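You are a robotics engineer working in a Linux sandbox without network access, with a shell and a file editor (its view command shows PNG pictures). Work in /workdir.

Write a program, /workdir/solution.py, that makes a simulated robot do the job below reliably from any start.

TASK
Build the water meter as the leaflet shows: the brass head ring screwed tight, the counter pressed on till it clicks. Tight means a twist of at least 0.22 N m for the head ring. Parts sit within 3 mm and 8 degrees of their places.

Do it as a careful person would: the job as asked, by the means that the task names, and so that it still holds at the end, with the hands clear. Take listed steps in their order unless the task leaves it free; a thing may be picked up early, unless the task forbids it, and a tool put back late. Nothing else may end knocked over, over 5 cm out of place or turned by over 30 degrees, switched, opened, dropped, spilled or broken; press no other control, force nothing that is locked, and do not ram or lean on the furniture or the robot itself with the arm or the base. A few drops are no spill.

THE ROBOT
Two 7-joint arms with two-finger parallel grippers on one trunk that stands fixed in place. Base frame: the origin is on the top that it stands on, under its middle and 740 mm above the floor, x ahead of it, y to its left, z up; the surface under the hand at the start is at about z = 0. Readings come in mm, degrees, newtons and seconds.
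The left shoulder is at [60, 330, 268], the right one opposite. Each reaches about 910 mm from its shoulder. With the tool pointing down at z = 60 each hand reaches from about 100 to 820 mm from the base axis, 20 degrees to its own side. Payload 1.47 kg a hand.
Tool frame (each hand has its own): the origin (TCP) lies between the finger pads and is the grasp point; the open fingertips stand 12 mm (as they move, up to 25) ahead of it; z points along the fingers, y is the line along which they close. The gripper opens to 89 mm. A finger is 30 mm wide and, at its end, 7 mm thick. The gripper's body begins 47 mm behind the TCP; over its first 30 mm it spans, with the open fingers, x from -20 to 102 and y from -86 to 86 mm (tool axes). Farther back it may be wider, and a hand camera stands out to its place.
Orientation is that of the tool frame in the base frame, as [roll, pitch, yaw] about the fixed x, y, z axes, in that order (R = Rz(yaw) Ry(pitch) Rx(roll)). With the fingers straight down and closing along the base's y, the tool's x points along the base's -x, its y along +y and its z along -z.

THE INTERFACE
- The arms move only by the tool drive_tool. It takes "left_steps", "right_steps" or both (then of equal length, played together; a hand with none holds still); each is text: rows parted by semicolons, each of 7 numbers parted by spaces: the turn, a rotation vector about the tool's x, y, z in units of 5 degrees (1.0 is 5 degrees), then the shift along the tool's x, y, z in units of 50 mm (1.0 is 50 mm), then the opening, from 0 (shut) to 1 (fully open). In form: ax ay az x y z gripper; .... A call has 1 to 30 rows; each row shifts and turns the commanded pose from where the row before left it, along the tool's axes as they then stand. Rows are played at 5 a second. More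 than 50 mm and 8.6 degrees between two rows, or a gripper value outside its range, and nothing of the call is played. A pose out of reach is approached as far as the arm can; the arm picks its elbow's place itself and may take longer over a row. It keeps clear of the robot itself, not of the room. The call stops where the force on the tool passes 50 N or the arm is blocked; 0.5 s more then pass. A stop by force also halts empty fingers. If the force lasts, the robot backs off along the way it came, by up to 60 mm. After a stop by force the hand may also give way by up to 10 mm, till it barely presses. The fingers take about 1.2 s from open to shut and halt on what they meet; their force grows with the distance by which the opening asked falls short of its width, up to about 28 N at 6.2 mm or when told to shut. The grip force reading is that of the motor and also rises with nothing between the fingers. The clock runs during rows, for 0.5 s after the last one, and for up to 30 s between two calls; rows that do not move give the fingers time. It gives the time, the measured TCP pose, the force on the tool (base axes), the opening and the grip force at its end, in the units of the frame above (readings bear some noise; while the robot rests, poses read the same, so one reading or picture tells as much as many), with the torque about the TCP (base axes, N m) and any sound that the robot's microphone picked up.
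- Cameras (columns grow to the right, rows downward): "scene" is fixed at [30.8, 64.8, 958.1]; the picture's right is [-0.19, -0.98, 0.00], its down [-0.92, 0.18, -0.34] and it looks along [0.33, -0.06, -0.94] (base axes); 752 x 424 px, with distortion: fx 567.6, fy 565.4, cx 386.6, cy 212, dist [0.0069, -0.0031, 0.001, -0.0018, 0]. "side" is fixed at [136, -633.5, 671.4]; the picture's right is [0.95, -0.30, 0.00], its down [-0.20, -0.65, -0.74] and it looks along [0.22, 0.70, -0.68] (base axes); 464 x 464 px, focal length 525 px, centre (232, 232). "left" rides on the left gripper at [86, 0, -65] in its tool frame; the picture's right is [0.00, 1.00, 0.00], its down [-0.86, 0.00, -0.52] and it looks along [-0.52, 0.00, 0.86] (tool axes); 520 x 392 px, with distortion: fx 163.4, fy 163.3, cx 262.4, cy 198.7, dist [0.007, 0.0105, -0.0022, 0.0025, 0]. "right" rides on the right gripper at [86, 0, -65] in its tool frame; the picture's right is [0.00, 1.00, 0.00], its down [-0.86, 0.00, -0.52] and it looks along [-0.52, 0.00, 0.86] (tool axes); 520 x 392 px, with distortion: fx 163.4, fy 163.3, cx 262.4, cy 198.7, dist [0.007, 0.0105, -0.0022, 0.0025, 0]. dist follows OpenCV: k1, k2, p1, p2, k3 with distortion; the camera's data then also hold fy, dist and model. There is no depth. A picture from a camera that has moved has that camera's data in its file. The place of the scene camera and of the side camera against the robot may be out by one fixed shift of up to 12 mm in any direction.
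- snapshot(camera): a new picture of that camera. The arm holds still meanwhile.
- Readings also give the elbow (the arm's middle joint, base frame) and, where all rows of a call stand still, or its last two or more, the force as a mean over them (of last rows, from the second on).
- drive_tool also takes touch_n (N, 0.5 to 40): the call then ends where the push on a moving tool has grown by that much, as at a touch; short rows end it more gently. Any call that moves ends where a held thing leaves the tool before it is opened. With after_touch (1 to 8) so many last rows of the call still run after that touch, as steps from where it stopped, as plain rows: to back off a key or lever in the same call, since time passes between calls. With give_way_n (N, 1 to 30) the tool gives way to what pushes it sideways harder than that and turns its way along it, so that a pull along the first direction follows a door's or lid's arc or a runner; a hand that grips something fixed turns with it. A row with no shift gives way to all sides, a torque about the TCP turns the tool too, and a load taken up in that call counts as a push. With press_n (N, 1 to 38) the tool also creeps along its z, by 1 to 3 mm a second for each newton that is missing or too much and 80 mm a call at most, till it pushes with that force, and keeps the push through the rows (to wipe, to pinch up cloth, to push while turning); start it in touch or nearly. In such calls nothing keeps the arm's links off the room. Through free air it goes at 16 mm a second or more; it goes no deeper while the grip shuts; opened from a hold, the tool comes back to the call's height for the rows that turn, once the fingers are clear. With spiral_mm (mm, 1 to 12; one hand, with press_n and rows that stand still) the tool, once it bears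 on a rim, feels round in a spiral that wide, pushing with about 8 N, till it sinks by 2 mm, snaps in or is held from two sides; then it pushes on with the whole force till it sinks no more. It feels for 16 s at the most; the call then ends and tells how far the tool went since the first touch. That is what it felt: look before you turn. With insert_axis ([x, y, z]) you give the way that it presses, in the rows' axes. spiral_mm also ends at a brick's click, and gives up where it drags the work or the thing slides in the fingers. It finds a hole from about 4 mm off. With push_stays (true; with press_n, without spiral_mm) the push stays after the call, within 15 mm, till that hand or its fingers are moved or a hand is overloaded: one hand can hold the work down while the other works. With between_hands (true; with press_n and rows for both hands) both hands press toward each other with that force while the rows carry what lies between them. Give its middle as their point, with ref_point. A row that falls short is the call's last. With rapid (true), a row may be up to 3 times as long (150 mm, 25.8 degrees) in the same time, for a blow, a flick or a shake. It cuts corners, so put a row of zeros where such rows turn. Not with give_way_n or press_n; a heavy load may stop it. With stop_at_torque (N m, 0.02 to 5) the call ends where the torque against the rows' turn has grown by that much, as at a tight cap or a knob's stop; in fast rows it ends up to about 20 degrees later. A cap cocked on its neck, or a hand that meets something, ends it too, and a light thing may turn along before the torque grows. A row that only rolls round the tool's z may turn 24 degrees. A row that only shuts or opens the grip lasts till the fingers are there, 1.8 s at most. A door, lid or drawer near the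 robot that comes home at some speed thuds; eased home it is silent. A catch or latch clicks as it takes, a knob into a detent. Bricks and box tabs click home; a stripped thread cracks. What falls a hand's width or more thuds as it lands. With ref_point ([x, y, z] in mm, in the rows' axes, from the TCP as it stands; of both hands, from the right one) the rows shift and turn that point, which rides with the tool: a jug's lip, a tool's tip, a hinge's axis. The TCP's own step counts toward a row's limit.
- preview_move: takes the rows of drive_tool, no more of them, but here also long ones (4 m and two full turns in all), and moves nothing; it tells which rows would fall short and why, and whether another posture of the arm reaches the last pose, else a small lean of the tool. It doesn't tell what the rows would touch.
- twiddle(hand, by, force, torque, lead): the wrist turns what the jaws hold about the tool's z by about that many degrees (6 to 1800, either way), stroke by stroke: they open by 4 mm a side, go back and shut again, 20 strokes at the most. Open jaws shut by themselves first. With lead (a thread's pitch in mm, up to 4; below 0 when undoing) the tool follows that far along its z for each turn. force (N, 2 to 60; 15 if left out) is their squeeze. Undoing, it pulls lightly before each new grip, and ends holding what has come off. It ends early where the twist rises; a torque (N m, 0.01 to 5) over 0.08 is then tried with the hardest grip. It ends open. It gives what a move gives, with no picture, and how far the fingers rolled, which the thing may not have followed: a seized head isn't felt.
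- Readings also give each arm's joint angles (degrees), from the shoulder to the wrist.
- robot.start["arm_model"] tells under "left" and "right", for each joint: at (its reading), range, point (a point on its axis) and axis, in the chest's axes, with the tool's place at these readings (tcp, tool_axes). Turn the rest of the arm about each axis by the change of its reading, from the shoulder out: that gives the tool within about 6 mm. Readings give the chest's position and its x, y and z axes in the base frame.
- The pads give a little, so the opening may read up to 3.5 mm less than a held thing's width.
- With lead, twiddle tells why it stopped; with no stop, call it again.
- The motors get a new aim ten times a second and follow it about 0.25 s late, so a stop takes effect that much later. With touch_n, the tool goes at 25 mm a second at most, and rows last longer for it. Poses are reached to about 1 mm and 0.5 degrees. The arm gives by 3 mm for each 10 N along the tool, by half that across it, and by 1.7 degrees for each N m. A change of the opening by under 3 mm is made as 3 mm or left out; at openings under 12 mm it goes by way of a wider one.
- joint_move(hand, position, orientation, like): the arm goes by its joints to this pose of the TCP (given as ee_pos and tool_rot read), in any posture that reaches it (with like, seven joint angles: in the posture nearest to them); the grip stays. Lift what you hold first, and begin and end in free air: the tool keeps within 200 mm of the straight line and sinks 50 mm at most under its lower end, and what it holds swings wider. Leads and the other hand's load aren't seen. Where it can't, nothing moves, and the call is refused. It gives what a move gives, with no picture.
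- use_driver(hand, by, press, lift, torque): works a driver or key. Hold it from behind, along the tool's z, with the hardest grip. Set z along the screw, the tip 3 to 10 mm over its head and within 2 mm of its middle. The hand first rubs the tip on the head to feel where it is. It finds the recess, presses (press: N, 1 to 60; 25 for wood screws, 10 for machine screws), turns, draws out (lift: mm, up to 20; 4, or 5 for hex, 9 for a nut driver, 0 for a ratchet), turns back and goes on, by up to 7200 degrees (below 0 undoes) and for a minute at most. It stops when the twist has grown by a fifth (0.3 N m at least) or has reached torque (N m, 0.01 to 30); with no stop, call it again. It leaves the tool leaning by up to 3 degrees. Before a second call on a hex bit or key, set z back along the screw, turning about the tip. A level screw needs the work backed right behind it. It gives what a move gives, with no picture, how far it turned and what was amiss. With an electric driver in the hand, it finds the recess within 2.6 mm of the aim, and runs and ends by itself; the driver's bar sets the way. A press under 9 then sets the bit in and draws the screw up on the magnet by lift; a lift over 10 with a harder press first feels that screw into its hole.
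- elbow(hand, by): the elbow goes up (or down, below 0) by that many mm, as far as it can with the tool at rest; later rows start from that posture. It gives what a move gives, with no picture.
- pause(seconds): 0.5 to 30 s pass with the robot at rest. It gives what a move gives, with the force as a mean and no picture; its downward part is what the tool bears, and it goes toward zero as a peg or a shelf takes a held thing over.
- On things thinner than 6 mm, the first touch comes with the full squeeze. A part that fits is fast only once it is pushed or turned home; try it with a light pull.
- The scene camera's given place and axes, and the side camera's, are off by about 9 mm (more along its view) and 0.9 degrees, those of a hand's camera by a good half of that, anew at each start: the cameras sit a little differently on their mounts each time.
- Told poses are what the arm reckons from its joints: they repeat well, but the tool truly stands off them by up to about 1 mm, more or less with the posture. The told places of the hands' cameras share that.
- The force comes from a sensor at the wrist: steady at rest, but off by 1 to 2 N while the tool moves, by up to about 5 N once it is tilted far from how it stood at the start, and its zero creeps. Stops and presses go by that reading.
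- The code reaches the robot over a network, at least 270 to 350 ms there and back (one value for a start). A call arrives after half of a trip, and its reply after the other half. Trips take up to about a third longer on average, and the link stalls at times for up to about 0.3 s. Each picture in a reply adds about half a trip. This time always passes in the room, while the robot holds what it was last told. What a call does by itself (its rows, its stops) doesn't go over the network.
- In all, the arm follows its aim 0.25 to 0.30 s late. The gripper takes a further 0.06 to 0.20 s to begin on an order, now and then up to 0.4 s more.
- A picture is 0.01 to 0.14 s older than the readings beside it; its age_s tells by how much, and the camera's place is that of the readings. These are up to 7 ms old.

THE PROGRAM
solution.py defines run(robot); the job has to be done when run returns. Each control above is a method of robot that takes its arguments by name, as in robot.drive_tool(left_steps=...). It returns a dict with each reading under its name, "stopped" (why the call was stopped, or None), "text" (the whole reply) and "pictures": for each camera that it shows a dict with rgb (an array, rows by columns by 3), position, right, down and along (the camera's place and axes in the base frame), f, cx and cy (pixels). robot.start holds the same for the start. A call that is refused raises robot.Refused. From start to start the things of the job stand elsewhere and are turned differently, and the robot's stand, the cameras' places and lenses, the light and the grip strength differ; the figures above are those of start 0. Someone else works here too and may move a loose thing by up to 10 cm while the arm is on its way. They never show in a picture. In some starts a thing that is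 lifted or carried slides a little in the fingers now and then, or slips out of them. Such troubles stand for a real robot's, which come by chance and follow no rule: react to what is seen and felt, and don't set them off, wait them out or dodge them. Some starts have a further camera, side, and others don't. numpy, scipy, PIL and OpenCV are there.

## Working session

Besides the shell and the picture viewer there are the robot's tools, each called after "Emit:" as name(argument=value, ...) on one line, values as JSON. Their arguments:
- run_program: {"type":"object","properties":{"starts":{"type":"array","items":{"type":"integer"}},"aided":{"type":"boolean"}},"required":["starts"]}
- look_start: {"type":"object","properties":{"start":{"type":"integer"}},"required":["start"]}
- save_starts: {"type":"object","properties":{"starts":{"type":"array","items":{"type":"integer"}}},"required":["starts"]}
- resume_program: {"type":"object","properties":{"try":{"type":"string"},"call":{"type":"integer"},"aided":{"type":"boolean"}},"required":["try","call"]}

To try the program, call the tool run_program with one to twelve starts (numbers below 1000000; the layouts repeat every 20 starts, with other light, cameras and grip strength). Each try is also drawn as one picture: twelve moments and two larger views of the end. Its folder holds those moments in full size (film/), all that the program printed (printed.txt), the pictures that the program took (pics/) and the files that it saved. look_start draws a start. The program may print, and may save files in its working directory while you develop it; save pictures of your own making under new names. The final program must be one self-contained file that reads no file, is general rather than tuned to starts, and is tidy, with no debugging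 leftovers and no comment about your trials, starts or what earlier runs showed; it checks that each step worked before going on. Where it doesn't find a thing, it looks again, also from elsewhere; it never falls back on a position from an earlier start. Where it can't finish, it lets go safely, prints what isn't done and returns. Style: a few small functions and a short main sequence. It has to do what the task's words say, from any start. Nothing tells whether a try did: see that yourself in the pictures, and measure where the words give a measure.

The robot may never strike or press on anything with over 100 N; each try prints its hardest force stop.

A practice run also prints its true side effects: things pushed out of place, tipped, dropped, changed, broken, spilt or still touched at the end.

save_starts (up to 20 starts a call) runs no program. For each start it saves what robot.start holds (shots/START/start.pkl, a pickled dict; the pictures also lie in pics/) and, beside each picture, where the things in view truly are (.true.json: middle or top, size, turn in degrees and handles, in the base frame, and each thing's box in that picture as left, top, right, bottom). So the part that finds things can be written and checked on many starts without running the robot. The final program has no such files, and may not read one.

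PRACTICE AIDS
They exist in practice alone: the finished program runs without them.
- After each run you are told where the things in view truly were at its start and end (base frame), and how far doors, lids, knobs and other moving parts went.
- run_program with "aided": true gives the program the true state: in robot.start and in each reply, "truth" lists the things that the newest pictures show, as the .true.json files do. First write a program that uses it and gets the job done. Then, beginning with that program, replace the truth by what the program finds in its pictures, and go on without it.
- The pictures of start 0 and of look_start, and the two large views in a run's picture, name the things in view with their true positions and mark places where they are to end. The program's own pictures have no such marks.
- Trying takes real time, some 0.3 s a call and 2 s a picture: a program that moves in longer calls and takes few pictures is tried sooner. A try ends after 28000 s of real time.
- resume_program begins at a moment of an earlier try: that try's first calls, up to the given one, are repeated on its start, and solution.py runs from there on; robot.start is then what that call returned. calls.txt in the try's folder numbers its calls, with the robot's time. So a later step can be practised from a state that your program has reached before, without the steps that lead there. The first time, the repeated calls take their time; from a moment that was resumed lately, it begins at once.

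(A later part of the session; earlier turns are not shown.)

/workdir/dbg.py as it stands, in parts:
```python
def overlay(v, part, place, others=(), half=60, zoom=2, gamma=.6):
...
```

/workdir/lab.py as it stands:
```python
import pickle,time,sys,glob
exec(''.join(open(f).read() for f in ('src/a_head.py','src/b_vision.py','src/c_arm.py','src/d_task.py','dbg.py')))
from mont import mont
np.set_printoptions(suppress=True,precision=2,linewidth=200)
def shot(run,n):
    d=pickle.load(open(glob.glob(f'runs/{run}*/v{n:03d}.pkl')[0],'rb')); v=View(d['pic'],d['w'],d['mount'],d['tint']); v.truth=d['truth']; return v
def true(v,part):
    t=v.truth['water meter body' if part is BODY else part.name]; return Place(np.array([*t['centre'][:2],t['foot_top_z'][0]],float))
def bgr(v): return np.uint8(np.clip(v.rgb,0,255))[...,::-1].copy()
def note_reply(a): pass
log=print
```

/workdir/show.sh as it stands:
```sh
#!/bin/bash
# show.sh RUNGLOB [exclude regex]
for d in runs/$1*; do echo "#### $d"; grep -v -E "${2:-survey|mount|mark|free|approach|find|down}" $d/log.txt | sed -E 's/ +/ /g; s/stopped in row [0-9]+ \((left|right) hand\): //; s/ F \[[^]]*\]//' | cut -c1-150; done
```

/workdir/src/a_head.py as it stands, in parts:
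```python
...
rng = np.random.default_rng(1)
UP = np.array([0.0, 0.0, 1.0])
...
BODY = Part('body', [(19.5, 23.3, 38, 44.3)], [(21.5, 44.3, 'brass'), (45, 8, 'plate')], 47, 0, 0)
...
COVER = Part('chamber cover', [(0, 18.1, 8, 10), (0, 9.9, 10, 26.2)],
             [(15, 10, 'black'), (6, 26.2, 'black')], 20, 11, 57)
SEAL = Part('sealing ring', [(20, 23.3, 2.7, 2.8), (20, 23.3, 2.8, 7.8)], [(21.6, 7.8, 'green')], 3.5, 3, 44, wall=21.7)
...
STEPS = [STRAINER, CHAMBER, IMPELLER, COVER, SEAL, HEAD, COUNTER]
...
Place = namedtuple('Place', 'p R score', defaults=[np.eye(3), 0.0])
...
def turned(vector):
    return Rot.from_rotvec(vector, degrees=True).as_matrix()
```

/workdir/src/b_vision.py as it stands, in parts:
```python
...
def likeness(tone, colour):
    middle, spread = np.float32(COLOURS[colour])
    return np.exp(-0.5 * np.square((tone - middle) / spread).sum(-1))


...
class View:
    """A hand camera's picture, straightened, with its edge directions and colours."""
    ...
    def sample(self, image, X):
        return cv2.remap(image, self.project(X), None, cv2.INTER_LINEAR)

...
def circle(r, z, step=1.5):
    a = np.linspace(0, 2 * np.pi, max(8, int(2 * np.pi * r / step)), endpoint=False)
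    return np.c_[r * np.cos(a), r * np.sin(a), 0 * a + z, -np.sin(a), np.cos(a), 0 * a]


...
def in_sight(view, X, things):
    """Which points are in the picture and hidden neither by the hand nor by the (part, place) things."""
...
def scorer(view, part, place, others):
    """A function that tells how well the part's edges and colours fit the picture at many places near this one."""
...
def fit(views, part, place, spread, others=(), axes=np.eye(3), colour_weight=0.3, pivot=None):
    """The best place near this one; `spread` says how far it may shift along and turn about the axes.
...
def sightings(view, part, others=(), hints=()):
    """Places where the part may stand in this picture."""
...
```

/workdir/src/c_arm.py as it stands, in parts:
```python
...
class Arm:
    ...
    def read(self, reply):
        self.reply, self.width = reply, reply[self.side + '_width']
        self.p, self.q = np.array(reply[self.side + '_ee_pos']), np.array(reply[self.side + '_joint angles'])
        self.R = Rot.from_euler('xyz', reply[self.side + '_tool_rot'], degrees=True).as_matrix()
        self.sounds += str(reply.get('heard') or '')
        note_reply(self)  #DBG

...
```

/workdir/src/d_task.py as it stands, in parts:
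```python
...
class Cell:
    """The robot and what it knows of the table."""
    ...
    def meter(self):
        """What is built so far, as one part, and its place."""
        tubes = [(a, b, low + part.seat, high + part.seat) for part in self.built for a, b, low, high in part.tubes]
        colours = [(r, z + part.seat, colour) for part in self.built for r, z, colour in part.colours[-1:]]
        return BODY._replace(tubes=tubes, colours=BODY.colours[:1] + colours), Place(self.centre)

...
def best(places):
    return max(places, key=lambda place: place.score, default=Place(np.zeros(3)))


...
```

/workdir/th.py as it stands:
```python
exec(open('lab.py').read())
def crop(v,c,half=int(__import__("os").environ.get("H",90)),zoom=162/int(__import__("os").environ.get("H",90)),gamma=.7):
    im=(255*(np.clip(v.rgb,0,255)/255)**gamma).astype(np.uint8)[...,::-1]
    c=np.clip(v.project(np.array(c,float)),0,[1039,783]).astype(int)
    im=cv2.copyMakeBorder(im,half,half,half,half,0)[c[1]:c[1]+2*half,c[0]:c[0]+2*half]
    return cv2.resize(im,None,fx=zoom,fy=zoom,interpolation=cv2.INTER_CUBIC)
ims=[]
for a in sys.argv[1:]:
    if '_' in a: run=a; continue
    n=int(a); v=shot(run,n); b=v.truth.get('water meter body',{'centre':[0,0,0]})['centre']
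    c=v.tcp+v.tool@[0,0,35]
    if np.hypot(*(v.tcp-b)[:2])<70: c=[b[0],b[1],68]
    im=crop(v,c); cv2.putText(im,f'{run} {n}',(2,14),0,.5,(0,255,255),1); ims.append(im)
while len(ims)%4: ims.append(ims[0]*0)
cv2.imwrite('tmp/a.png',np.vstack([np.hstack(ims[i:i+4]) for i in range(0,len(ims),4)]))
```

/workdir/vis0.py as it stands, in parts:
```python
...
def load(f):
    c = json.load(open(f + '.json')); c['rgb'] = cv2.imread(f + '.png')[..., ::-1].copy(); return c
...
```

View /workdir/tmp/a.png

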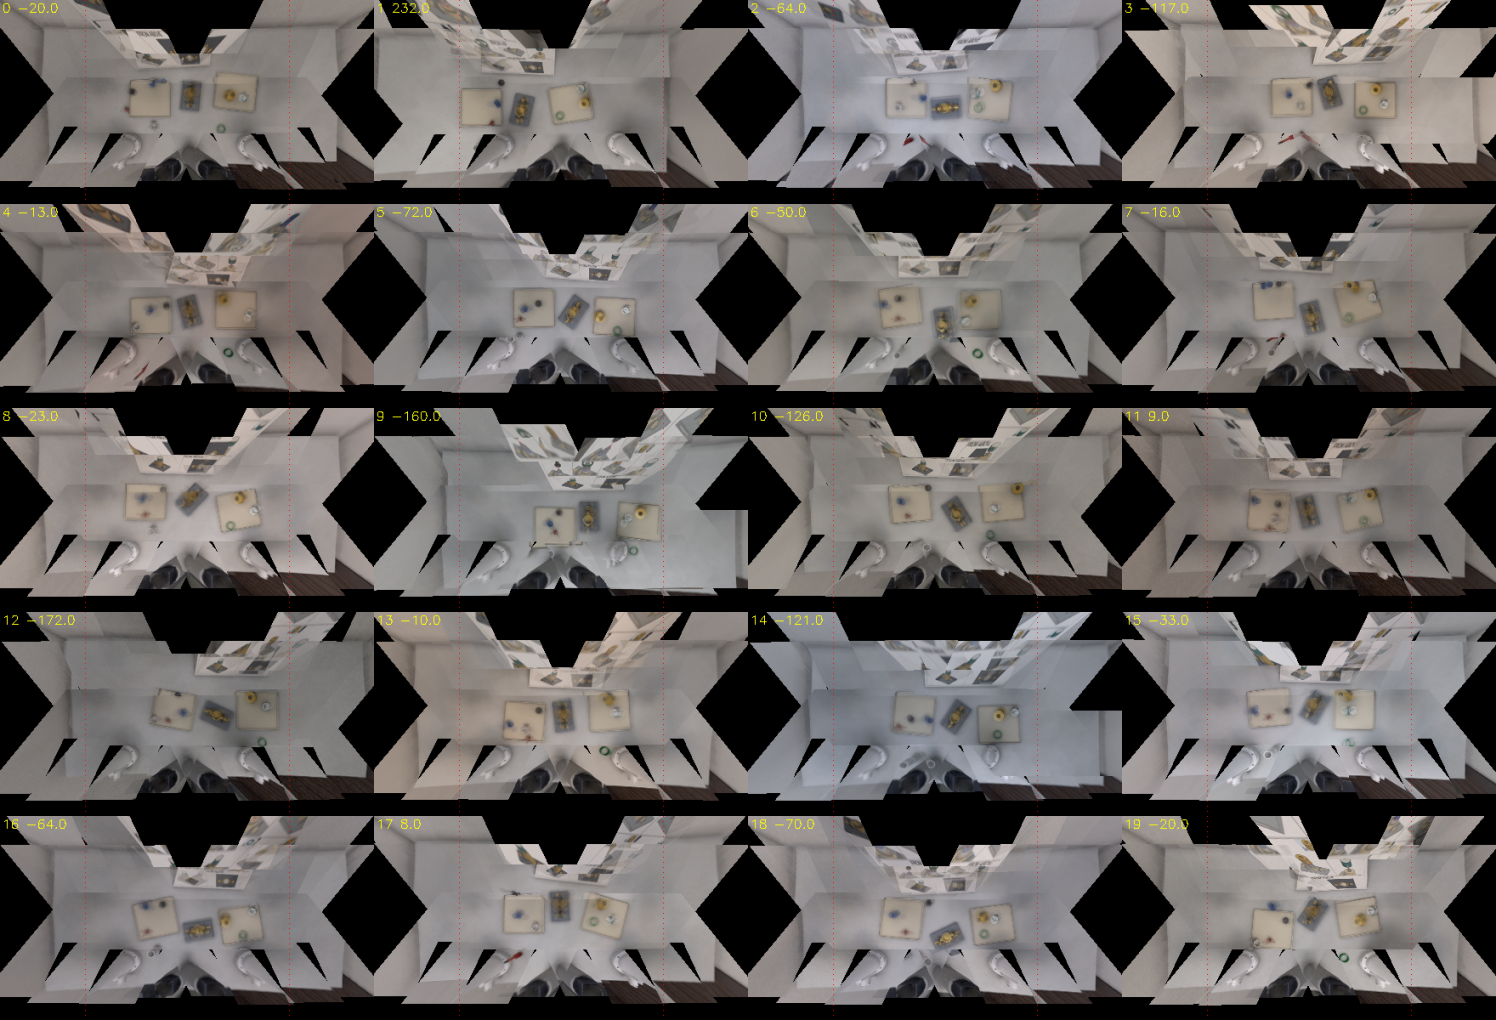

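```bash
cd /workdir; H=100 python th.py 056_start1 18 19 21 27 32 33 34 35 056_start4 18 20 24 19; grep -A22 'mark grip seal' runs/056_start1/log.txt | cut -c1-130; grep -E 'survey|mount' runs/056_start4/log.txt | cut -c1-130
```

```text
== mark grip sealing ring 451.1
v032 same   sealing r  q 1.23 p [227.5 206.6  98.1] t 0 err [-1.5 -0.5  1. ] tt 4
v032 slid   sealing r  q 1.26 p [227.8 207.4  97.6] t 8 err [-1.1 -0.1  0.5] tt 4
v032 meter  body       q 1.02 p [256.5 231.5   0. ] t 0 err [ 0.5 -0.5  0. ] tt 0
v033 same   sealing r  q 2.10 p [239.4 200.2  98.8] t 0 err [0.4 0.2 0.7] tt 6
v033 slid   sealing r  q 2.35 p [240.8 201.5 102.2] t 4 err [1.7 1.2 4.1] tt 6
v033 meter  body       q 1.31 p [256.2 231.4   0. ] t 0 err [ 0.2 -0.6  0. ] tt 0
== mark lower sealing ring 473.2
   * 476.5 right [273.3 225.5 101.5] w 3.6 F [-0.6, -0.1, 0.8] "stopped in row 11 (right hand): touch
   * 479.3 right [273.3 225.9 101.4] w 3.6 F [-0.4, -0.2, 0.9] "stopped in row 3 (right hand): touch
   hang 4.4
   true release ([254.0, 230.0, 72.0], [66.0, 78.0], 3) tcp [272.8 225.1 101.5] w 3.6 25.4
   green 0.169
   true level ([255.0, 231.0, 62.0], [45.0, 78.0], 23) tcp [246.9 223.5  95.6] w 44.0 0.1
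   true pushed ([255.0, 231.0, 62.0], [45.0, 78.0], 23) tcp [253.1 229.2  95.7] w 44.0 0.0
   green 0.013
v035 seated sealing r  q 1.27 p [255.1 232.7  48.3] t 0 err [ 0.1  1.7 -9.8] tt 23
== mark fasten sealing ring 516.0
== mark build head ring 516.0
v036 find   head ring  q 2.80 p [ 299.3 -138.6    3. ] t 0 err [ 0.3  2.4 -1.9] tt 0
approach right tried 1 trouble 816.0 2325.0 price 366.0 [ 0.  0. -1.] [ -0.    -0.   -21.78] room [86.22]
v038 level  head ring  q 3.09 p [ 298.7 -139.7    4.9] t 0 err [-0.3  1.3 -0. ] tt 0 [3.24 3.17] 1.01
down [ 0.5 -0.3 -0.1]
mount left [-1.68 -3.82 -0.49 -0.03  0.24  0.23] [ 0.05 -0.03]
mount right [-2.21 -6.01  8.48  0.05 -0.04  0.31] [ 0.13 -0.06]
v000 survey body       q 1.25 p [265.6 -14.7   3. ] t 0 err [-1.4 -1.7  3. ] tt 0
v000 survey strainer   q 1.42 p [177.3 303.2   3. ] t 0 err [-3.7  3.2 -2.4] tt 0
v000 survey measuring  q 1.34 p [274.3 218.5   3. ] t 0 err [-0.7  4.5 -2.1] tt 0
v000 survey impeller   q 1.12 p [-16.  200.1   3. ] t 0 err [ 4.  -1.9  2.4] tt 0
v000 survey chamber c  q 2.25 p [300.4 126.1   3. ] t 0 err [ 0.4  2.1 -1.9] tt 0
v000 survey sealing r  q 1.98 p [  40.3 -218.9    3. ] t 0 err [4.3 3.1 2.9] tt 0
v000 survey head ring  q 3.11 p [ 332.9 -214.8    3. ] t 0 err [-0.1 -4.8 -1.9] tt 0
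v000 survey counter    q 2.58 p [ 250.9 -365.5    3. ] t 0 err [-2.1 -4.5 -1.8] tt 0
```

View /workdir/tmp/a.png

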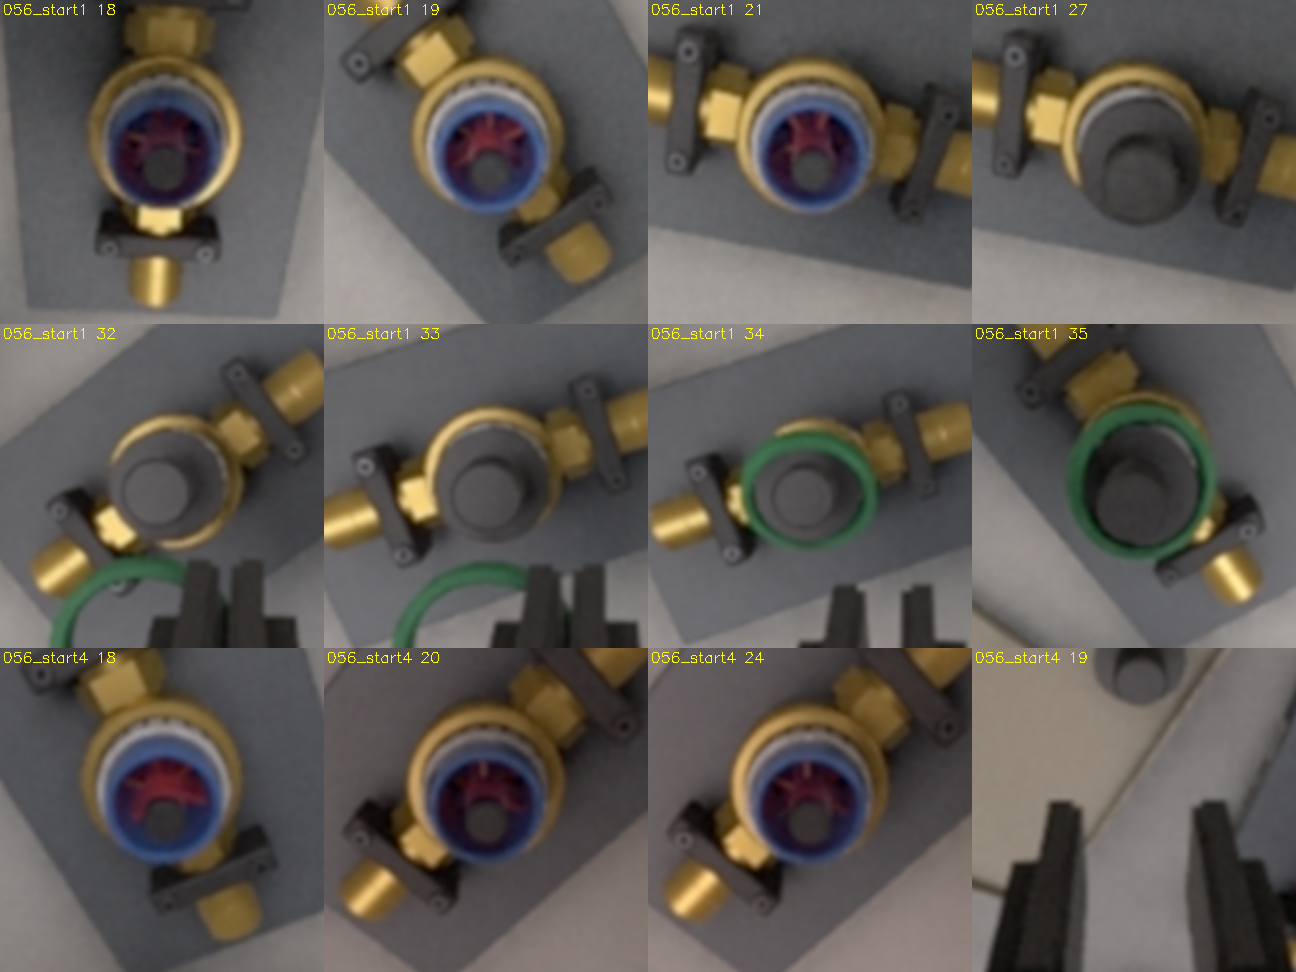

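```bash
cd /workdir; cat > tv.py <<'E'
exec(open('lab.py').read())
v=shot('056_start4',19); t=true(v,COVER)
r=sightings(v,COVER,[],[np.array([300.4,126.1,3])])
for p in r: print(p.p,round(p.score,2))
print(v.tint,[v.sample(v.tone,circle(r,z,8)[None,:,:3]+t.p)[0].mean(0) for r,z,_ in COVER.colours])
cv2.imwrite('tmp/a.png',np.hstack([cv2.resize(bgr(v),None,fx=.5,fy=.5),cv2.resize(overlay(v,COVER,t),(392,392))]))
E
python tv.py
```

```text
[303.25 124.71   3.  ] 0.6
[  30.88 -486.98    3.  ] 0.67
[-104.65  -93.52    3.  ] 0.48
[  21.53 -628.08    3.  ] 0.18
[   0.33 -675.      3.  ] 0.07
[ 1.05 -7.5   3.  ] 0.11
[309.43 -23.15   3.  ] 0.34Traceback (most recent call last):
  File "/workdir/tv.py", line 5, in <module>
    print(v.tint,[v.sample(v.tone,circle(r,z,8)[None,:,:3]+t.p)[0].mean(0) for r,z,_ in COVER.colours])
          ^^^^^^
AttributeError: 'View' object has no attribute 'tint'
```

View /workdir/tmp/a.png

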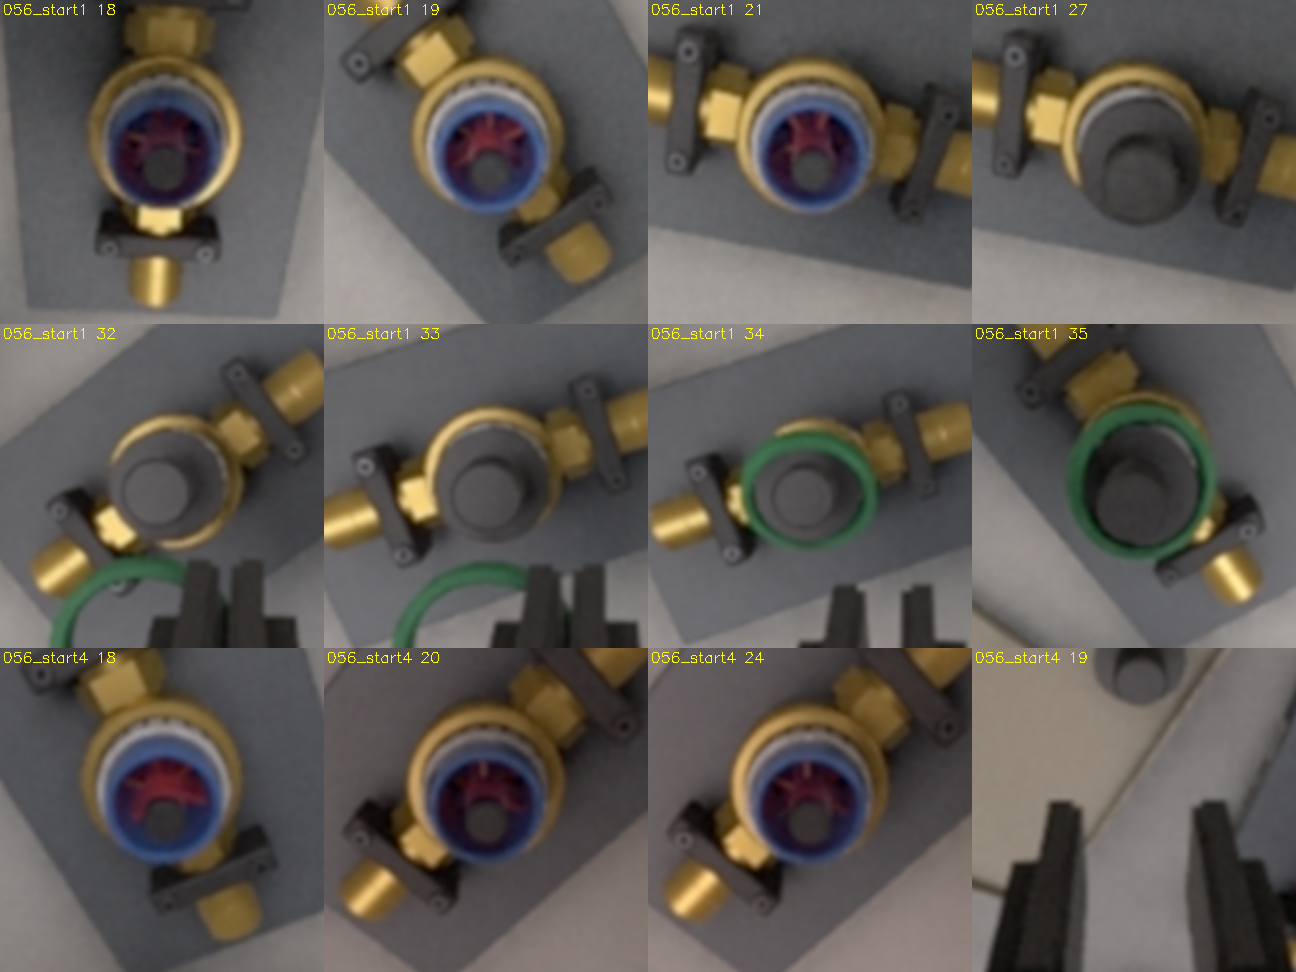

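```bash
cd /workdir; cat > tv.py <<'E'
exec(open('lab.py').read())
res={}
for f in sorted(glob.glob('runs/0[35]*/v*.pkl')):
    d=pickle.load(open(f,'rb')); t=d['truth']
    c=t.get('chamber cover')
    if not c or c['centre'][2]>20: continue
    e=np.array(d['pic']['position'])
    if np.hypot(*(e-c['centre'])[:2])>130: continue
    v=View(d['pic'],d['w'],d['mount'],d['tint']); v.truth=t
    p=true(v,COVER); X=[circle(r,z,3)[:,:3]+p.p for r,z,_ in COVER.colours]
    X=[x[in_sight(v,x,[(COVER,p)])] for x in X]
    if min(map(len,X))<4: continue
    res.setdefault(f.split('/')[1],[]).append(np.r_[[np.median(v.sample(v.tone,x[None])[0],0)[:3] for x in X]].ravel())
for k,r in res.items(): print(k,len(r),np.min(r,0),np.max(r,0))
E
python tv.py
```

```text
030_start11 5 [-1.58  0.02  0.01 -1.2   0.01 -0.03] [-1.13  0.05  0.04 -1.08  0.05  0.03]
030_start2 12 [-1.6  -0.02  0.02 -1.31 -0.    0.01] [-1.45  0.02  0.05 -1.24  0.03  0.04]
032_start11 13 [-1.86  0.01 -0.02 -1.65  0.   -0.04] [-0.58  0.07  0.05 -0.44  0.06  0.05]
032_start2 4 [-2.16  0.01  0.04 -1.66  0.    0.  ] [-1.4   0.01  0.05 -1.25  0.03  0.04]
032_start9 14 [-1.52 -0.01  0.01 -1.26 -0.01  0.01] [-0.42  0.01  0.05 -0.25  0.02  0.05]
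033_start11 14 [-1.71  0.01 -0.02 -1.61 -0.01 -0.02] [-0.57  0.07  0.04 -0.42  0.06  0.05]
033_start5 21 [-1.82 -0.01  0.01 -1.67 -0.01  0.01] [-0.52  0.02  0.06 -0.4   0.01  0.05]
033_start9 12 [-1.65 -0.01  0.03 -1.25 -0.01  0.02] [-0.48  0.03  0.06 -0.35  0.01  0.06]
056_start0 7 [-1.7   0.01  0.   -1.43 -0.   -0.03] [-1.08  0.04  0.04 -0.92  0.05  0.03]
056_start1 8 [-2.14  0.01 -0.02 -1.38  0.01 -0.01] [-1.15  0.03  0.04 -1.    0.02  0.03]
056_start3 13 [-1.73 -0.    0.01 -1.4  -0.01  0.01] [-0.54  0.04  0.06 -0.31  0.05  0.05]
056_start4 2 [-1.37  0.02 -0.01 -1.2   0.01  0.03] [-0.62  0.04  0.03 -0.47  0.01  0.04]
```

```bash
cd /workdir; cat > tv.py <<'E'
exec(open('lab.py').read())
import re
T={};F={}
for run in sorted(glob.glob('runs/03[23]*')+glob.glob('runs/05[36]*')):
  for n in sorted(set(re.findall(r'v(\d+) find',open(run+'/log.txt').read()))):
    v=shot(run[5:]+'/',int(n)) if 0 else None
    d=pickle.load(open(f'{run}/v{n}.pkl','rb')); v=View(d['pic'],d['w'],d['mount'],d['tint']); v.truth=t=d['truth']
    b=t.get('water meter body',{'centre':[9e3,0,0]})['centre']
    for part in STEPS:
        c=t.get(part.name); c=c and np.array(c['centre'])
        for p in sightings(v,part):
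            dist=np.hypot(*(p.p-v.eye)[:2])
            if np.hypot(*(p.p-b)[:2])<45: continue
            s=scorer(v,part,p,[]); s1=s(p.p[None],p.R[None],True,1)[0]
            if s1<=0: continue
            row=[dist]+[s(p.p[None],p.R[None],True,w)[0]*p.score/s1 for w in (1,.6,.3)]
            e=np.hypot(*(p.p-c)[:2]) if c is not None else 99
            if e<9: T.setdefault(part.name,[]).append(row+[np.hypot(*(c-v.tcp)[:2])])
            elif e>30: F.setdefault(part.name,[]).append(row)
pickle.dump((T,F),open('tmp/tf.pkl','wb'))
for k in T:
    t=np.array(T[k]); t=t[t[:,4]<25]; f=np.array(F[k])
    print(k[:9],len(t),'true min',t[:,1:4].min(0),'| false <200',f[f[:,0]<200,1:].max(0,initial=0),'>200',f[f[:,0]>=200,1:].max(0))
E
time python tv.py
```

```text
strainer  9 true min [1.47 1.65 1.76] | false <200 [1.1  1.48 1.85] >200 [0.95 1.17 1.38]
measuring 14 true min [0.57 0.92 1.34] | false <200 [0.24 0.44 0.7 ] >200 [0.43 0.69 0.98]
impeller 10 true min [0.97 1.22 1.44] | false <200 [0.25 0.52 0.91] >200 [0.23 0.45 0.76]
chamber c 7 true min [0.98 1.45 1.95] | false <200 [0.92 1.03 1.15] >200 [1.13 1.17 1.28]
counter 5 true min [1.81 2.25 2.61] | false <200 [0.31 0.64 1.2 ] >200 [0.8  1.06 1.32]
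sealing r 10 true min [1.52 1.73 1.82] | false <200 [0.52 0.66 0.78] >200 [0.72 0.9  1.06]
head ring 12 true min [1.3  1.71 2.11] | false <200 [0.27 0.43 0.71] >200 [0.64 0.69 0.78]
real	3m31.585s
user	3m32.635s
sys	0m2.689s
```

```bash
cd /workdir; cat > tv.py <<'E'
exec(open('lab.py').read())
class C: pass
def caught(cell,views):
    out=[]
    for side in range(0,360,45):
        way=turned(UP*side)[:,0]; R=turned(np.cross(way,UP)*27)
        out.append(fit(views,SEAL,Place(cell.centre-3*way+UP*63-R[:,2]*3.9,R),[1,1,.7,3,3],[Cell.meter(cell)],colour_weight=1))
    return best(out)
rows=[]
for f in sorted(glob.glob('runs/0[345]*/v*.pkl')):
    d=pickle.load(open(f,'rb')); t=d['truth']; s=t.get('sealing ring'); h=t.get('head ring')
    if not s or not 45<s['centre'][2]<68 or 'water meter body' not in t or (h and h['centre'][2]>40): continue
    e=np.array(d['pic']['position']); b=np.array(t['water meter body']['centre'])*[1,1,0]
    if np.hypot(*(e-b)[:2])>120 or e[2]<180: continue
    v=View(d['pic'],d['w'],d['mount'],d['tint']); v.truth=t
    c=C(); c.built=[BODY]+STEPS[:4]; c.centre=b+np.r_[rng.normal(0,.6,2),0]
    hk=caught(c,[v]); se=fit([v],SEAL,Place(b+UP*44),[1,1,1.5,0,0],[Cell.meter(c)],colour_weight=1)
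    off=np.array(s['centre'])-t.get('chamber cover',s)['centre']
    rows.append((s['tilt']>10,f"{f[5:-4]} tilt {s['tilt']} view {np.degrees(np.arctan2(np.hypot(*(e-b)[:2]),e[2]-60)):.0f} hook {hk.score:.2f} seat {se.score:.2f} dir {np.degrees(np.arctan2(-hk.R[1,2],-hk.R[0,2])):.0f} true~{np.degrees(np.arctan2(-off[1],-off[0])):.0f}"))
for _,r in sorted(rows): print(r)
E
time python tv.py
```

```text
032_start2/v040 tilt 0 view 29 hook 0.46 seat 0.85 dir -86 true~27
041_start11/v008 tilt 0 view 22 hook 0.66 seat 0.81 dir 171 true~-90
041_start11/v009 tilt 0 view 16 hook 0.53 seat 0.87 dir -154 true~-90
042_start11/v002 tilt 0 view 20 hook 0.67 seat 0.68 dir -91 true~-72
042_start11/v003 tilt 0 view 16 hook 0.63 seat 0.66 dir -98 true~-63
043_start11/v002 tilt 0 view 23 hook 0.55 seat 0.88 dir 149 true~-180
043_start11/v003 tilt 0 view 16 hook 0.50 seat 0.81 dir -93 true~-90
045_start11/v002 tilt 0 view 23 hook 0.61 seat 0.73 dir 144 true~-135
045_start11/v003 tilt 0 view 17 hook 0.59 seat 0.69 dir 159 true~-135
055_start11/v002 tilt 0 view 17 hook 0.61 seat 1.00 dir -87 true~-90
056_start0/v030 tilt 0 view 8 hook 0.59 seat 0.89 dir -12 true~-0
032_start11/v044 tilt 25 view 29 hook 1.39 seat 0.97 dir -82 true~-90
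033_start11/v033 tilt 33 view 28 hook 0.89 seat 0.62 dir -94 true~-90
033_start9/v035 tilt 32 view 40 hook 1.52 seat 1.14 dir -7 true~11
039_start11/v001 tilt 31 view 31 hook 0.98 seat 0.61 dir -96 true~-90
039_start11/v002 tilt 32 view 31 hook 0.93 seat 0.63 dir -95 true~-108
039_start11/v003 tilt 32 view 31 hook 1.07 seat 0.23 dir -95 true~-108
039_start11/v004 tilt 32 view 31 hook 1.09 seat 0.24 dir -93 true~-108
044_start11/v002 tilt 31 view 21 hook 0.87 seat 0.32 dir 31 true~18
044_start11/v003 tilt 32 view 15 hook 0.96 seat 0.36 dir 17 true~34
046_start11/v001 tilt 32 view 7 hook 1.17 seat 0.49 dir 28 true~34
046_start11/v002 tilt 32 view 31 hook 1.33 seat 0.44 dir 37 true~34
046_start11/v005 tilt 27 view 9 hook 1.16 seat 0.99 dir 45 true~18
047_start11/v001 tilt 32 view 7 hook 1.21 seat 0.48 dir 26 true~34
047_start11/v002 tilt 32 view 32 hook 1.31 seat 0.45 dir 38 true~34
047_start11/v004 tilt 25 view 9 hook 1.26 seat 1.08 dir 31 true~18
053_start5/v019 tilt 33 view 8 hook 1.52 seat 1.27 dir -96 true~-135
053_start5/v020 tilt 33 view 16 hook 1.31 seat 0.61 dir -141 true~-135
053_start5/v022 tilt 33 view 35 hook 1.37 seat 0.31 dir -144 true~-135
053_start5/v023 tilt 33 view 7 hook 1.38 seat 1.15 dir -130 true~-135
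053_start5/v024 tilt 31 view 10 hook 1.58 seat 0.91 dir -137 true~-143
053_start5/v025 tilt 30 view 16 hook 1.44 seat 1.52 dir -82 true~-143
053_start5/v034 tilt 34 view 16 hook 1.02 seat 0.68 dir 148 true~153
053_start5/v043 tilt 29 view 16 hook 1.19 seat 0.88 dir 141 true~90
055_start11/v001 tilt 32 view 15 hook 0.91 seat 0.44 dir 28 true~34
056_start1/v034 tilt 25 view 8 hook 1.38 seat 1.11 dir 51 true~90
056_start1/v035 tilt 23 view 17 hook 1.62 seat 1.21 dir 49 true~90
056_start3/v049 tilt 13 view 8 hook 0.85 seat 0.79 dir -134 true~-162
real	0m26.661s
user	0m26.841s
sys	0m0.417s
```

```bash
cd /workdir; cat > tv.py <<'E'
exec(open('lab.py').read())
ims=[]
for run,n,ps in (('056_start1',33,[(239.4,200.2,98.8),(240.8,201.5,102.2)]),('056_start1',32,[(227.5,206.6,98.1),(227.8,207.4,97.6)])):
    v=shot(run,n)
    for p in ps:
        pl=fit([v],SEAL,Place(np.array(p)),[.1,.1,.1,4,4]); print(pl.p,pl.R[:,2],pl.score)
        ims.append(overlay(v,SEAL,pl,half=75,zoom=2.5))
cv2.imwrite('tmp/a.png',np.hstack(ims))
E
python tv.py; grep -hE '(same|slid) +seal|true release.*w [34]\.|hang' runs/056_start[03]/log.txt | cut -c1-120
```

```text
[239.44 200.15  98.77] [ 0.01 -0.    1.  ] 2.052068535577087
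[241.   201.61 102.14] [-0.03 -0.08  1.  ] 2.3395731632866323
[227.52 206.51  98.01] [ 0.01 -0.04  1.  ] 1.2171425864219239
[228.25 207.97  97.87] [-0.03 -0.16  0.99] 1.1902478622620944
v029 same   sealing r  q 1.86 p [339.5 -58.6  98.6] t 0 err [-0.5 -0.6  0.5] tt 1
v029 slid   sealing r  q 2.10 p [339.1 -58.8  97.8] t 2 err [-0.8 -0.7 -0.3] tt 1
   hang 0.4
   true release ([340.0, -20.0, 71.0], [67.0, 76.0], 1) tcp [361.2 -15.7 101. ] w 3.7 25.2
v038 same   sealing r  q 1.74 p [ 370.8 -147.7   98.3] t 0 err [-0.2 -0.7  0.2] tt 3
v038 slid   sealing r  q 1.90 p [ 370.1 -147.5   98.3] t 7 err [-0.4 -0.4  0.1] tt 3
v039 same   sealing r  q 2.00 p [ 377.8 -145.5   98.6] t 0 err [-0.2 -0.5 -0.5] tt 5
v039 slid   sealing r  q 2.08 p [ 377.3 -145.1   98.8] t 4 err [-0.4 -0.1 -0.3] tt 5
v040 same   sealing r  q 2.13 p [ 382.4 -140.8   98.9] t 0 err [ 0.4 -0.8 -0.2] tt 9
v040 slid   sealing r  q 2.19 p [ 382.5 -142.    95.9] t 4 err [ 0.7 -1.7 -3.2] tt 9
v041 same   sealing r  q 2.12 p [ 387.4 -135.7   98.8] t 0 err [ 0.4 -1.7 -3.3] tt 12
v041 slid   sealing r  q 2.18 p [ 387.  -136.1   98. ] t 5 err [ 0.3 -1.8 -4.1] tt 12
v042 same   sealing r  q 2.26 p [ 389.6 -129.4   98.4] t 0 err [ 0.6 -1.4 -3.7] tt 18
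v042 slid   sealing r  q 2.25 p [ 389.1 -129.6   97.9] t 5 err [ 0.4 -1.4 -4.2] tt 18
   true release ([252.0, -318.0, 9.0], [5.0, 13.0], 0) tcp [ 246.6 -307.4   36. ] w 3.5 23.2
v048 same   sealing r  q 1.73 p [ 360.3 -152.5   98.4] t 0 err [ 0.3 -0.5  1.3] tt 0
v048 slid   sealing r  q 1.88 p [ 359.8 -152.5   97.9] t 1 err [-0.2 -0.5  0.8] tt 0
   hang 0.6
   true release ([353.0, -117.0, 71.0], [67.0, 75.0], 0) tcp [ 373.4 -111.2  100.4] w 3.5 23.5
```

View /workdir/tmp/a.png

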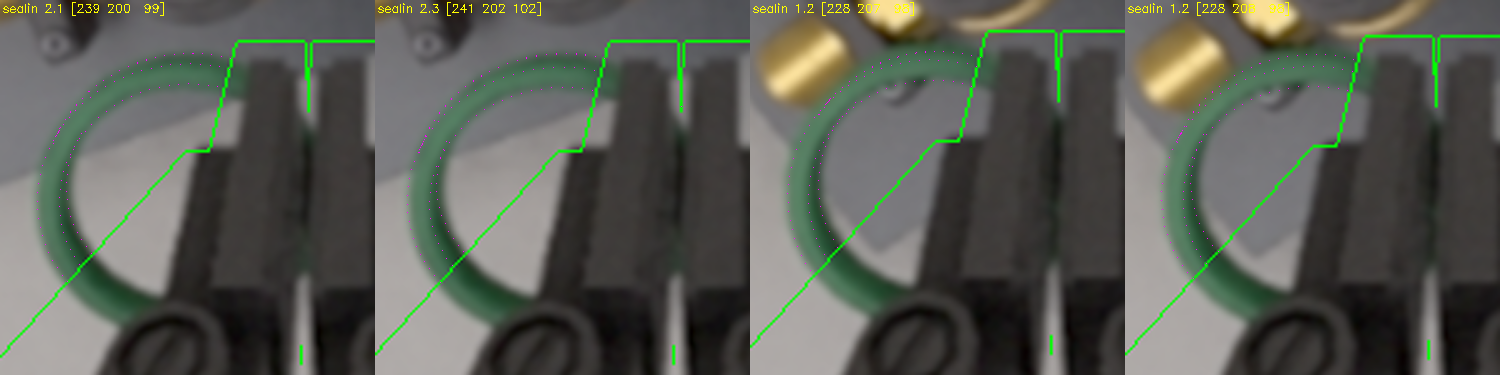

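```bash
cd /workdir; cat > tv.py <<'E'
exec(open('lab.py').read())
import re
class C: pass
SEATZ=[37,42,50,70,48,58,85]
R={}
for run in sorted(glob.glob('runs/03[23]*')+glob.glob('runs/05[36]*')):
  for n in sorted(set(re.findall(r'v(\d+) seated',open(run+'/log.txt').read()))):
    d=pickle.load(open(f'{run}/v{n}.pkl','rb')); v=View(d['pic'],d['w'],d['mount'],d['tint']); t=d['truth']
    if 'water meter body' not in t: continue
    b=np.array(t['water meter body']['centre'])*[1,1,0]
    k=max([i for i,p in enumerate(STEPS) if p.name in t and np.hypot(*(t[p.name]['centre']-b)[:2])<8],default=-1)
    for i in (k,k+1):
        if not 0<=i<7 or (i==k and t[STEPS[i].name]['tilt']>5): continue
        part=STEPS[i]; c=C(); c.built=[BODY]+STEPS[:i]; c.centre=b; m=Cell.meter(c)
        pl=Place(b+UP*part.seat); row=[]
        for w in (1,):
            row.append(fit([v],part,pl,[1,1,1.5,0,0],[m],colour_weight=w).score)
        r,z,col={0:(17.4,33.3,'white'),1:(14.5,41.8,'blue'),2:(7,22,'red'),3:(14,10,'black'),4:(21.6,7.8,'green'),5:(20,36,'brass'),6:(15,25,'white')}[i]
        X=circle(r,z)[:,:3]+pl.p; X=X[in_sight(v,X,[m])]
        tone=v.sample(v.tone,X[None])[0] if len(X) else np.zeros((1,4))
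        row+=[likeness(tone,col).mean(),*np.median(tone,0)[:3]]
        R.setdefault((i,i==k),[]).append(row)
for k in sorted(R): print(STEPS[k[0]].name[:9],k[1],len(R[k]),np.min(R[k],0),np.max(R[k],0))
E
time python tv.py; ./show.sh 056_start3 'survey|mount|mark|approach|find|down|level|same|slid|meter|miss|true|touch' | cut -c1-130;  ./show.sh 056_start0 'survey|mount|mark|approach|find|down|level|same|slid|meter|miss|true|touch' | cut -c1-130
```

```text
strainer  True 10 [ 0.46  0.36 -0.13  0.   -0.07] [1.27 0.96 0.33 0.04 0.  ]
measuring False 10 [ 0.06  0.03 -0.54 -0.01 -0.06] [ 0.09  0.06 -0.13  0.03  0.02]
measuring True 10 [ 0.47  0.51 -0.99 -0.45  0.39] [ 0.96  0.85 -0.42 -0.22  0.55]
impeller False 10 [ 0.01  0.   -2.52 -0.93  0.76] [ 0.02  0.   -1.44 -0.32  0.94]
impeller True 19 [ 0.14  0.05 -2.23  0.52  0.34] [ 0.52  0.16 -1.45  1.29  0.51]
chamber c False 19 [ 0.08  0.   -1.36 -0.3   0.31] [ 0.26  0.06 -0.49  0.06  0.54]
chamber c True 12 [ 1.07  0.55 -1.4   0.    0.03] [ 1.95  0.94 -0.82  0.02  0.06]
sealing r False 12 [ 0.05  0.01 -0.51  0.15 -0.63] [ 0.11  0.03  0.19  0.2  -0.5 ]
sealing r True 2 [ 0.66  0.19 -0.71 -0.63 -0.44] [ 0.89  0.72 -0.66 -0.08 -0.29]
head ring False 12 [ 0.03  0.   -0.83 -0.72 -0.43] [ 0.08  0.08 -0.41 -0.04  0.06]
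head ring True 5 [ 2.14  0.79 -0.2   0.22 -0.79] [ 3.07  0.95  0.1   0.24 -0.74]
counter False 5 [ 0.02  0.   -0.36  0.03 -0.78] [ 0.03  0.35  0.29  0.23 -0.01]
counter True 5 [ 1.42  0.66  0.02  0.   -0.02] [ 2.22  0.97  0.4   0.01 -0.  ]
#### runs/056_start3
v006 seated strainer q 0.68 p [ 350.6 -114.2 15.5] t 0 err [-2.4 2.8 -4.8] tt 0
v012 seated measuring q 0.70 p [ 352.1 -114.5 17.6] t 0 err [-1.9 2.5 -4.5] tt 0
v018 seated impeller q 0.14 p [ 350. -116.3 24.2] t 0 err [-4. 1.7 -2.4] tt 1
STUCK the impeller does not sit in its place
v019 seated impeller q 0.20 p [ 351.5 -114.4 21.5] t 0 err [-2.5 3.6 -5.1] tt 1
refused [ 8. 60. -147. 163. -146. -74. 101.] [31.11] True
refused [ -61. 34. -160. 162. -166. -51. 166.] [28.04] True
refused [ -61. 34. -160. 162. -166. -51. 166.] [28.04] True
refused [-165. -38. -27. 163. 160. -53. -24.] [28.04] True
no route 0
refused [-129. 34. 142. 146. 159. -66. -150.] [29.91] True
STUCK the impeller is not to be found
v027 seated impeller q 0.37 p [ 354.3 -119.5 29.6] t 0 err [ 0.3 -1.5 3. ] tt 1
v033 seated chamber c q 1.53 p [ 353.4 -117.7 59. ] t 0 err [-0.6 -0.7 2.1] tt 0
STUCK the sealing ring does not go in
 green 0.003
v043 seated sealing r q 0.08 p [ 351.6 -117.4 40.8] t 0 err [ 99.6 200.6 35.7] tt 0
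 hang 0.6
 green 0.002
v049 seated sealing r q 0.83 p [ 355. -117. 46.3] t 0 err [-1. -1. -2.8] tt 13
 * 760.1 right [ 353.4 -116.9 77.9] w 53.8 'it sank and bears again, or is held from two sides
v055 seated head ring q 2.36 p [ 353.6 -118.2 40.1] t 0 err [-0.4 -1.2 -0.8] tt 0
v056 ring head ring q 2.19 p [ 352.2 -118.8 39. ] t 0 err [-1.8 -1.8 -1.9] tt 0
 * 848.1 right [ 353.8 -116.5 72.8] w 68.6 {'fingers rolled': 1060.0, 'strokes': 7}
 * 870.8 right [ 353.7 -116.6 72.9] w 68.2 'the twist at the wrist rose to the torque asked for', 'fingers rolled': 29.0, 'strokes
v057 tight head ring q 2.37 p [ 353.9 -117.5 37. ] t 0 err [-0.1 -0.5 0.1] tt 0
 * 929.7 right [ 353.9 -116.6 109.1] w 42.9 'it sank and bears again, or is held from two sides
v063 seated counter q 1.42 p [ 353.1 -118.8 69.6] t 0 err [-0.9 -1.8 -3.2] tt 0
v064 countercounter q 2.49 p [ 352.8 -117.9 71.8] t 0 err [-1.2 -0.9 -1. ] tt 0
 * 951.4 right [ 353.4 -116.6 119.7] w 0.0 {'heard': 'snap'}
pressed 24 [ 353.4 -116.6 119.7] [-10.4, -4.9, 24.1] 
rise short [ 352.6 -117.3 163.7] clock: 953.1
left_ee_pos: [289.5, 490.3, 270.0]
left_tool_rot: [-179.9, -0.1, -44.9]
left_ft_force: [-1.4, -1.0, -0.2]
left_ft_torque: [0.16, -0.22, 0.0]
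left_width: 32.0
left_gripper_force: 0.0
left_
#### runs/056_start0
 * 143.5 left [339.5 -20.2 70. ] w 36.9 'it sank and bears again, or is held from two sides
v006 seated strainer q 0.92 p [341.9 -17.9 15.5] t 0 err [ 1.9 2.1 -4.8] tt 0
v012 seated measuring q 0.76 p [341.6 -20.2 18.1] t 0 err [ 2.6 0.8 -4. ] tt 0
v018 seated impeller q 0.31 p [340.5 -17.9 23.3] t 0 err [ 0.5 2.1 -3.3] tt 1
v024 seated chamber c q 1.70 p [338.9 -20.4 57.7] t 0 err [-0.1 0.6 0.8] tt 0
 hang 0.4
 green 0.002
v030 seated sealing r q 0.91 p [337.6 -23.1 41.6] t 0 err [-1.4 -2.1 -2.5] tt 0
v036 seated head ring q 2.57 p [338.9 -22. 39.1] t 0 err [-0.1 -1. -1.8] tt 0
v037 ring head ring q 2.55 p [337.9 -20.3 40.9] t 0 err [-1.1 0.7 0. ] tt 0
 * 545.5 right [338.8 -20.2 71.8] w 69.8 'the twist at the wrist rose to the torque asked for', 'fingers rolled': 1049.0, 'strokes
v038 tight head ring q 2.53 p [338.4 -21.1 36.7] t 0 err [-0.6 -0.1 -0.2] tt 0
rise short [332.7 -21.1 140.4] clock: 630.6
left_ee_pos: [290.2, 490.1, 269.9]
left_tool_rot: [-179.9, -0.1, -45.1]
left_ft_force: [0.2, 0.3, -0.5]
left_ft_torque: [-0.04, 0.03, 0.0]
left_width: 31.9
left_gripper_force: 0.0
left_jo
v044 seated counter q 2.22 p [339.5 -21.8 70.3] t 0 err [ 0.5 -1.8 -2.5] tt 0
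v045 countercounter q 2.95 p [338.9 -18.9 71.7] t 0 err [-0.1 1.1 -1.1] tt 0
 * 649.6 right [339.4 -17.1 119.3] w 0.0 {'heard': 'snap'}
pressed 24 [339.4 -17.1 119.3] [-3.8, -3.3, 23.6] 
rise short [339.8 -18.1 162.5] clock: 651.3
left_ee_pos: [290.2, 490.1, 269.9]
left_tool_rot: [-179.9, -0.1, -45.1]
left_ft_force: [0.4, 0.3, -0.7]
left_ft_torque: [-0.04, 0.05, 0.0]
left_width: 31.9
left_gripper_force: 0.0
left_jo
real	0m13.067s
user	0m13.668s
sys	0m0.356s
```

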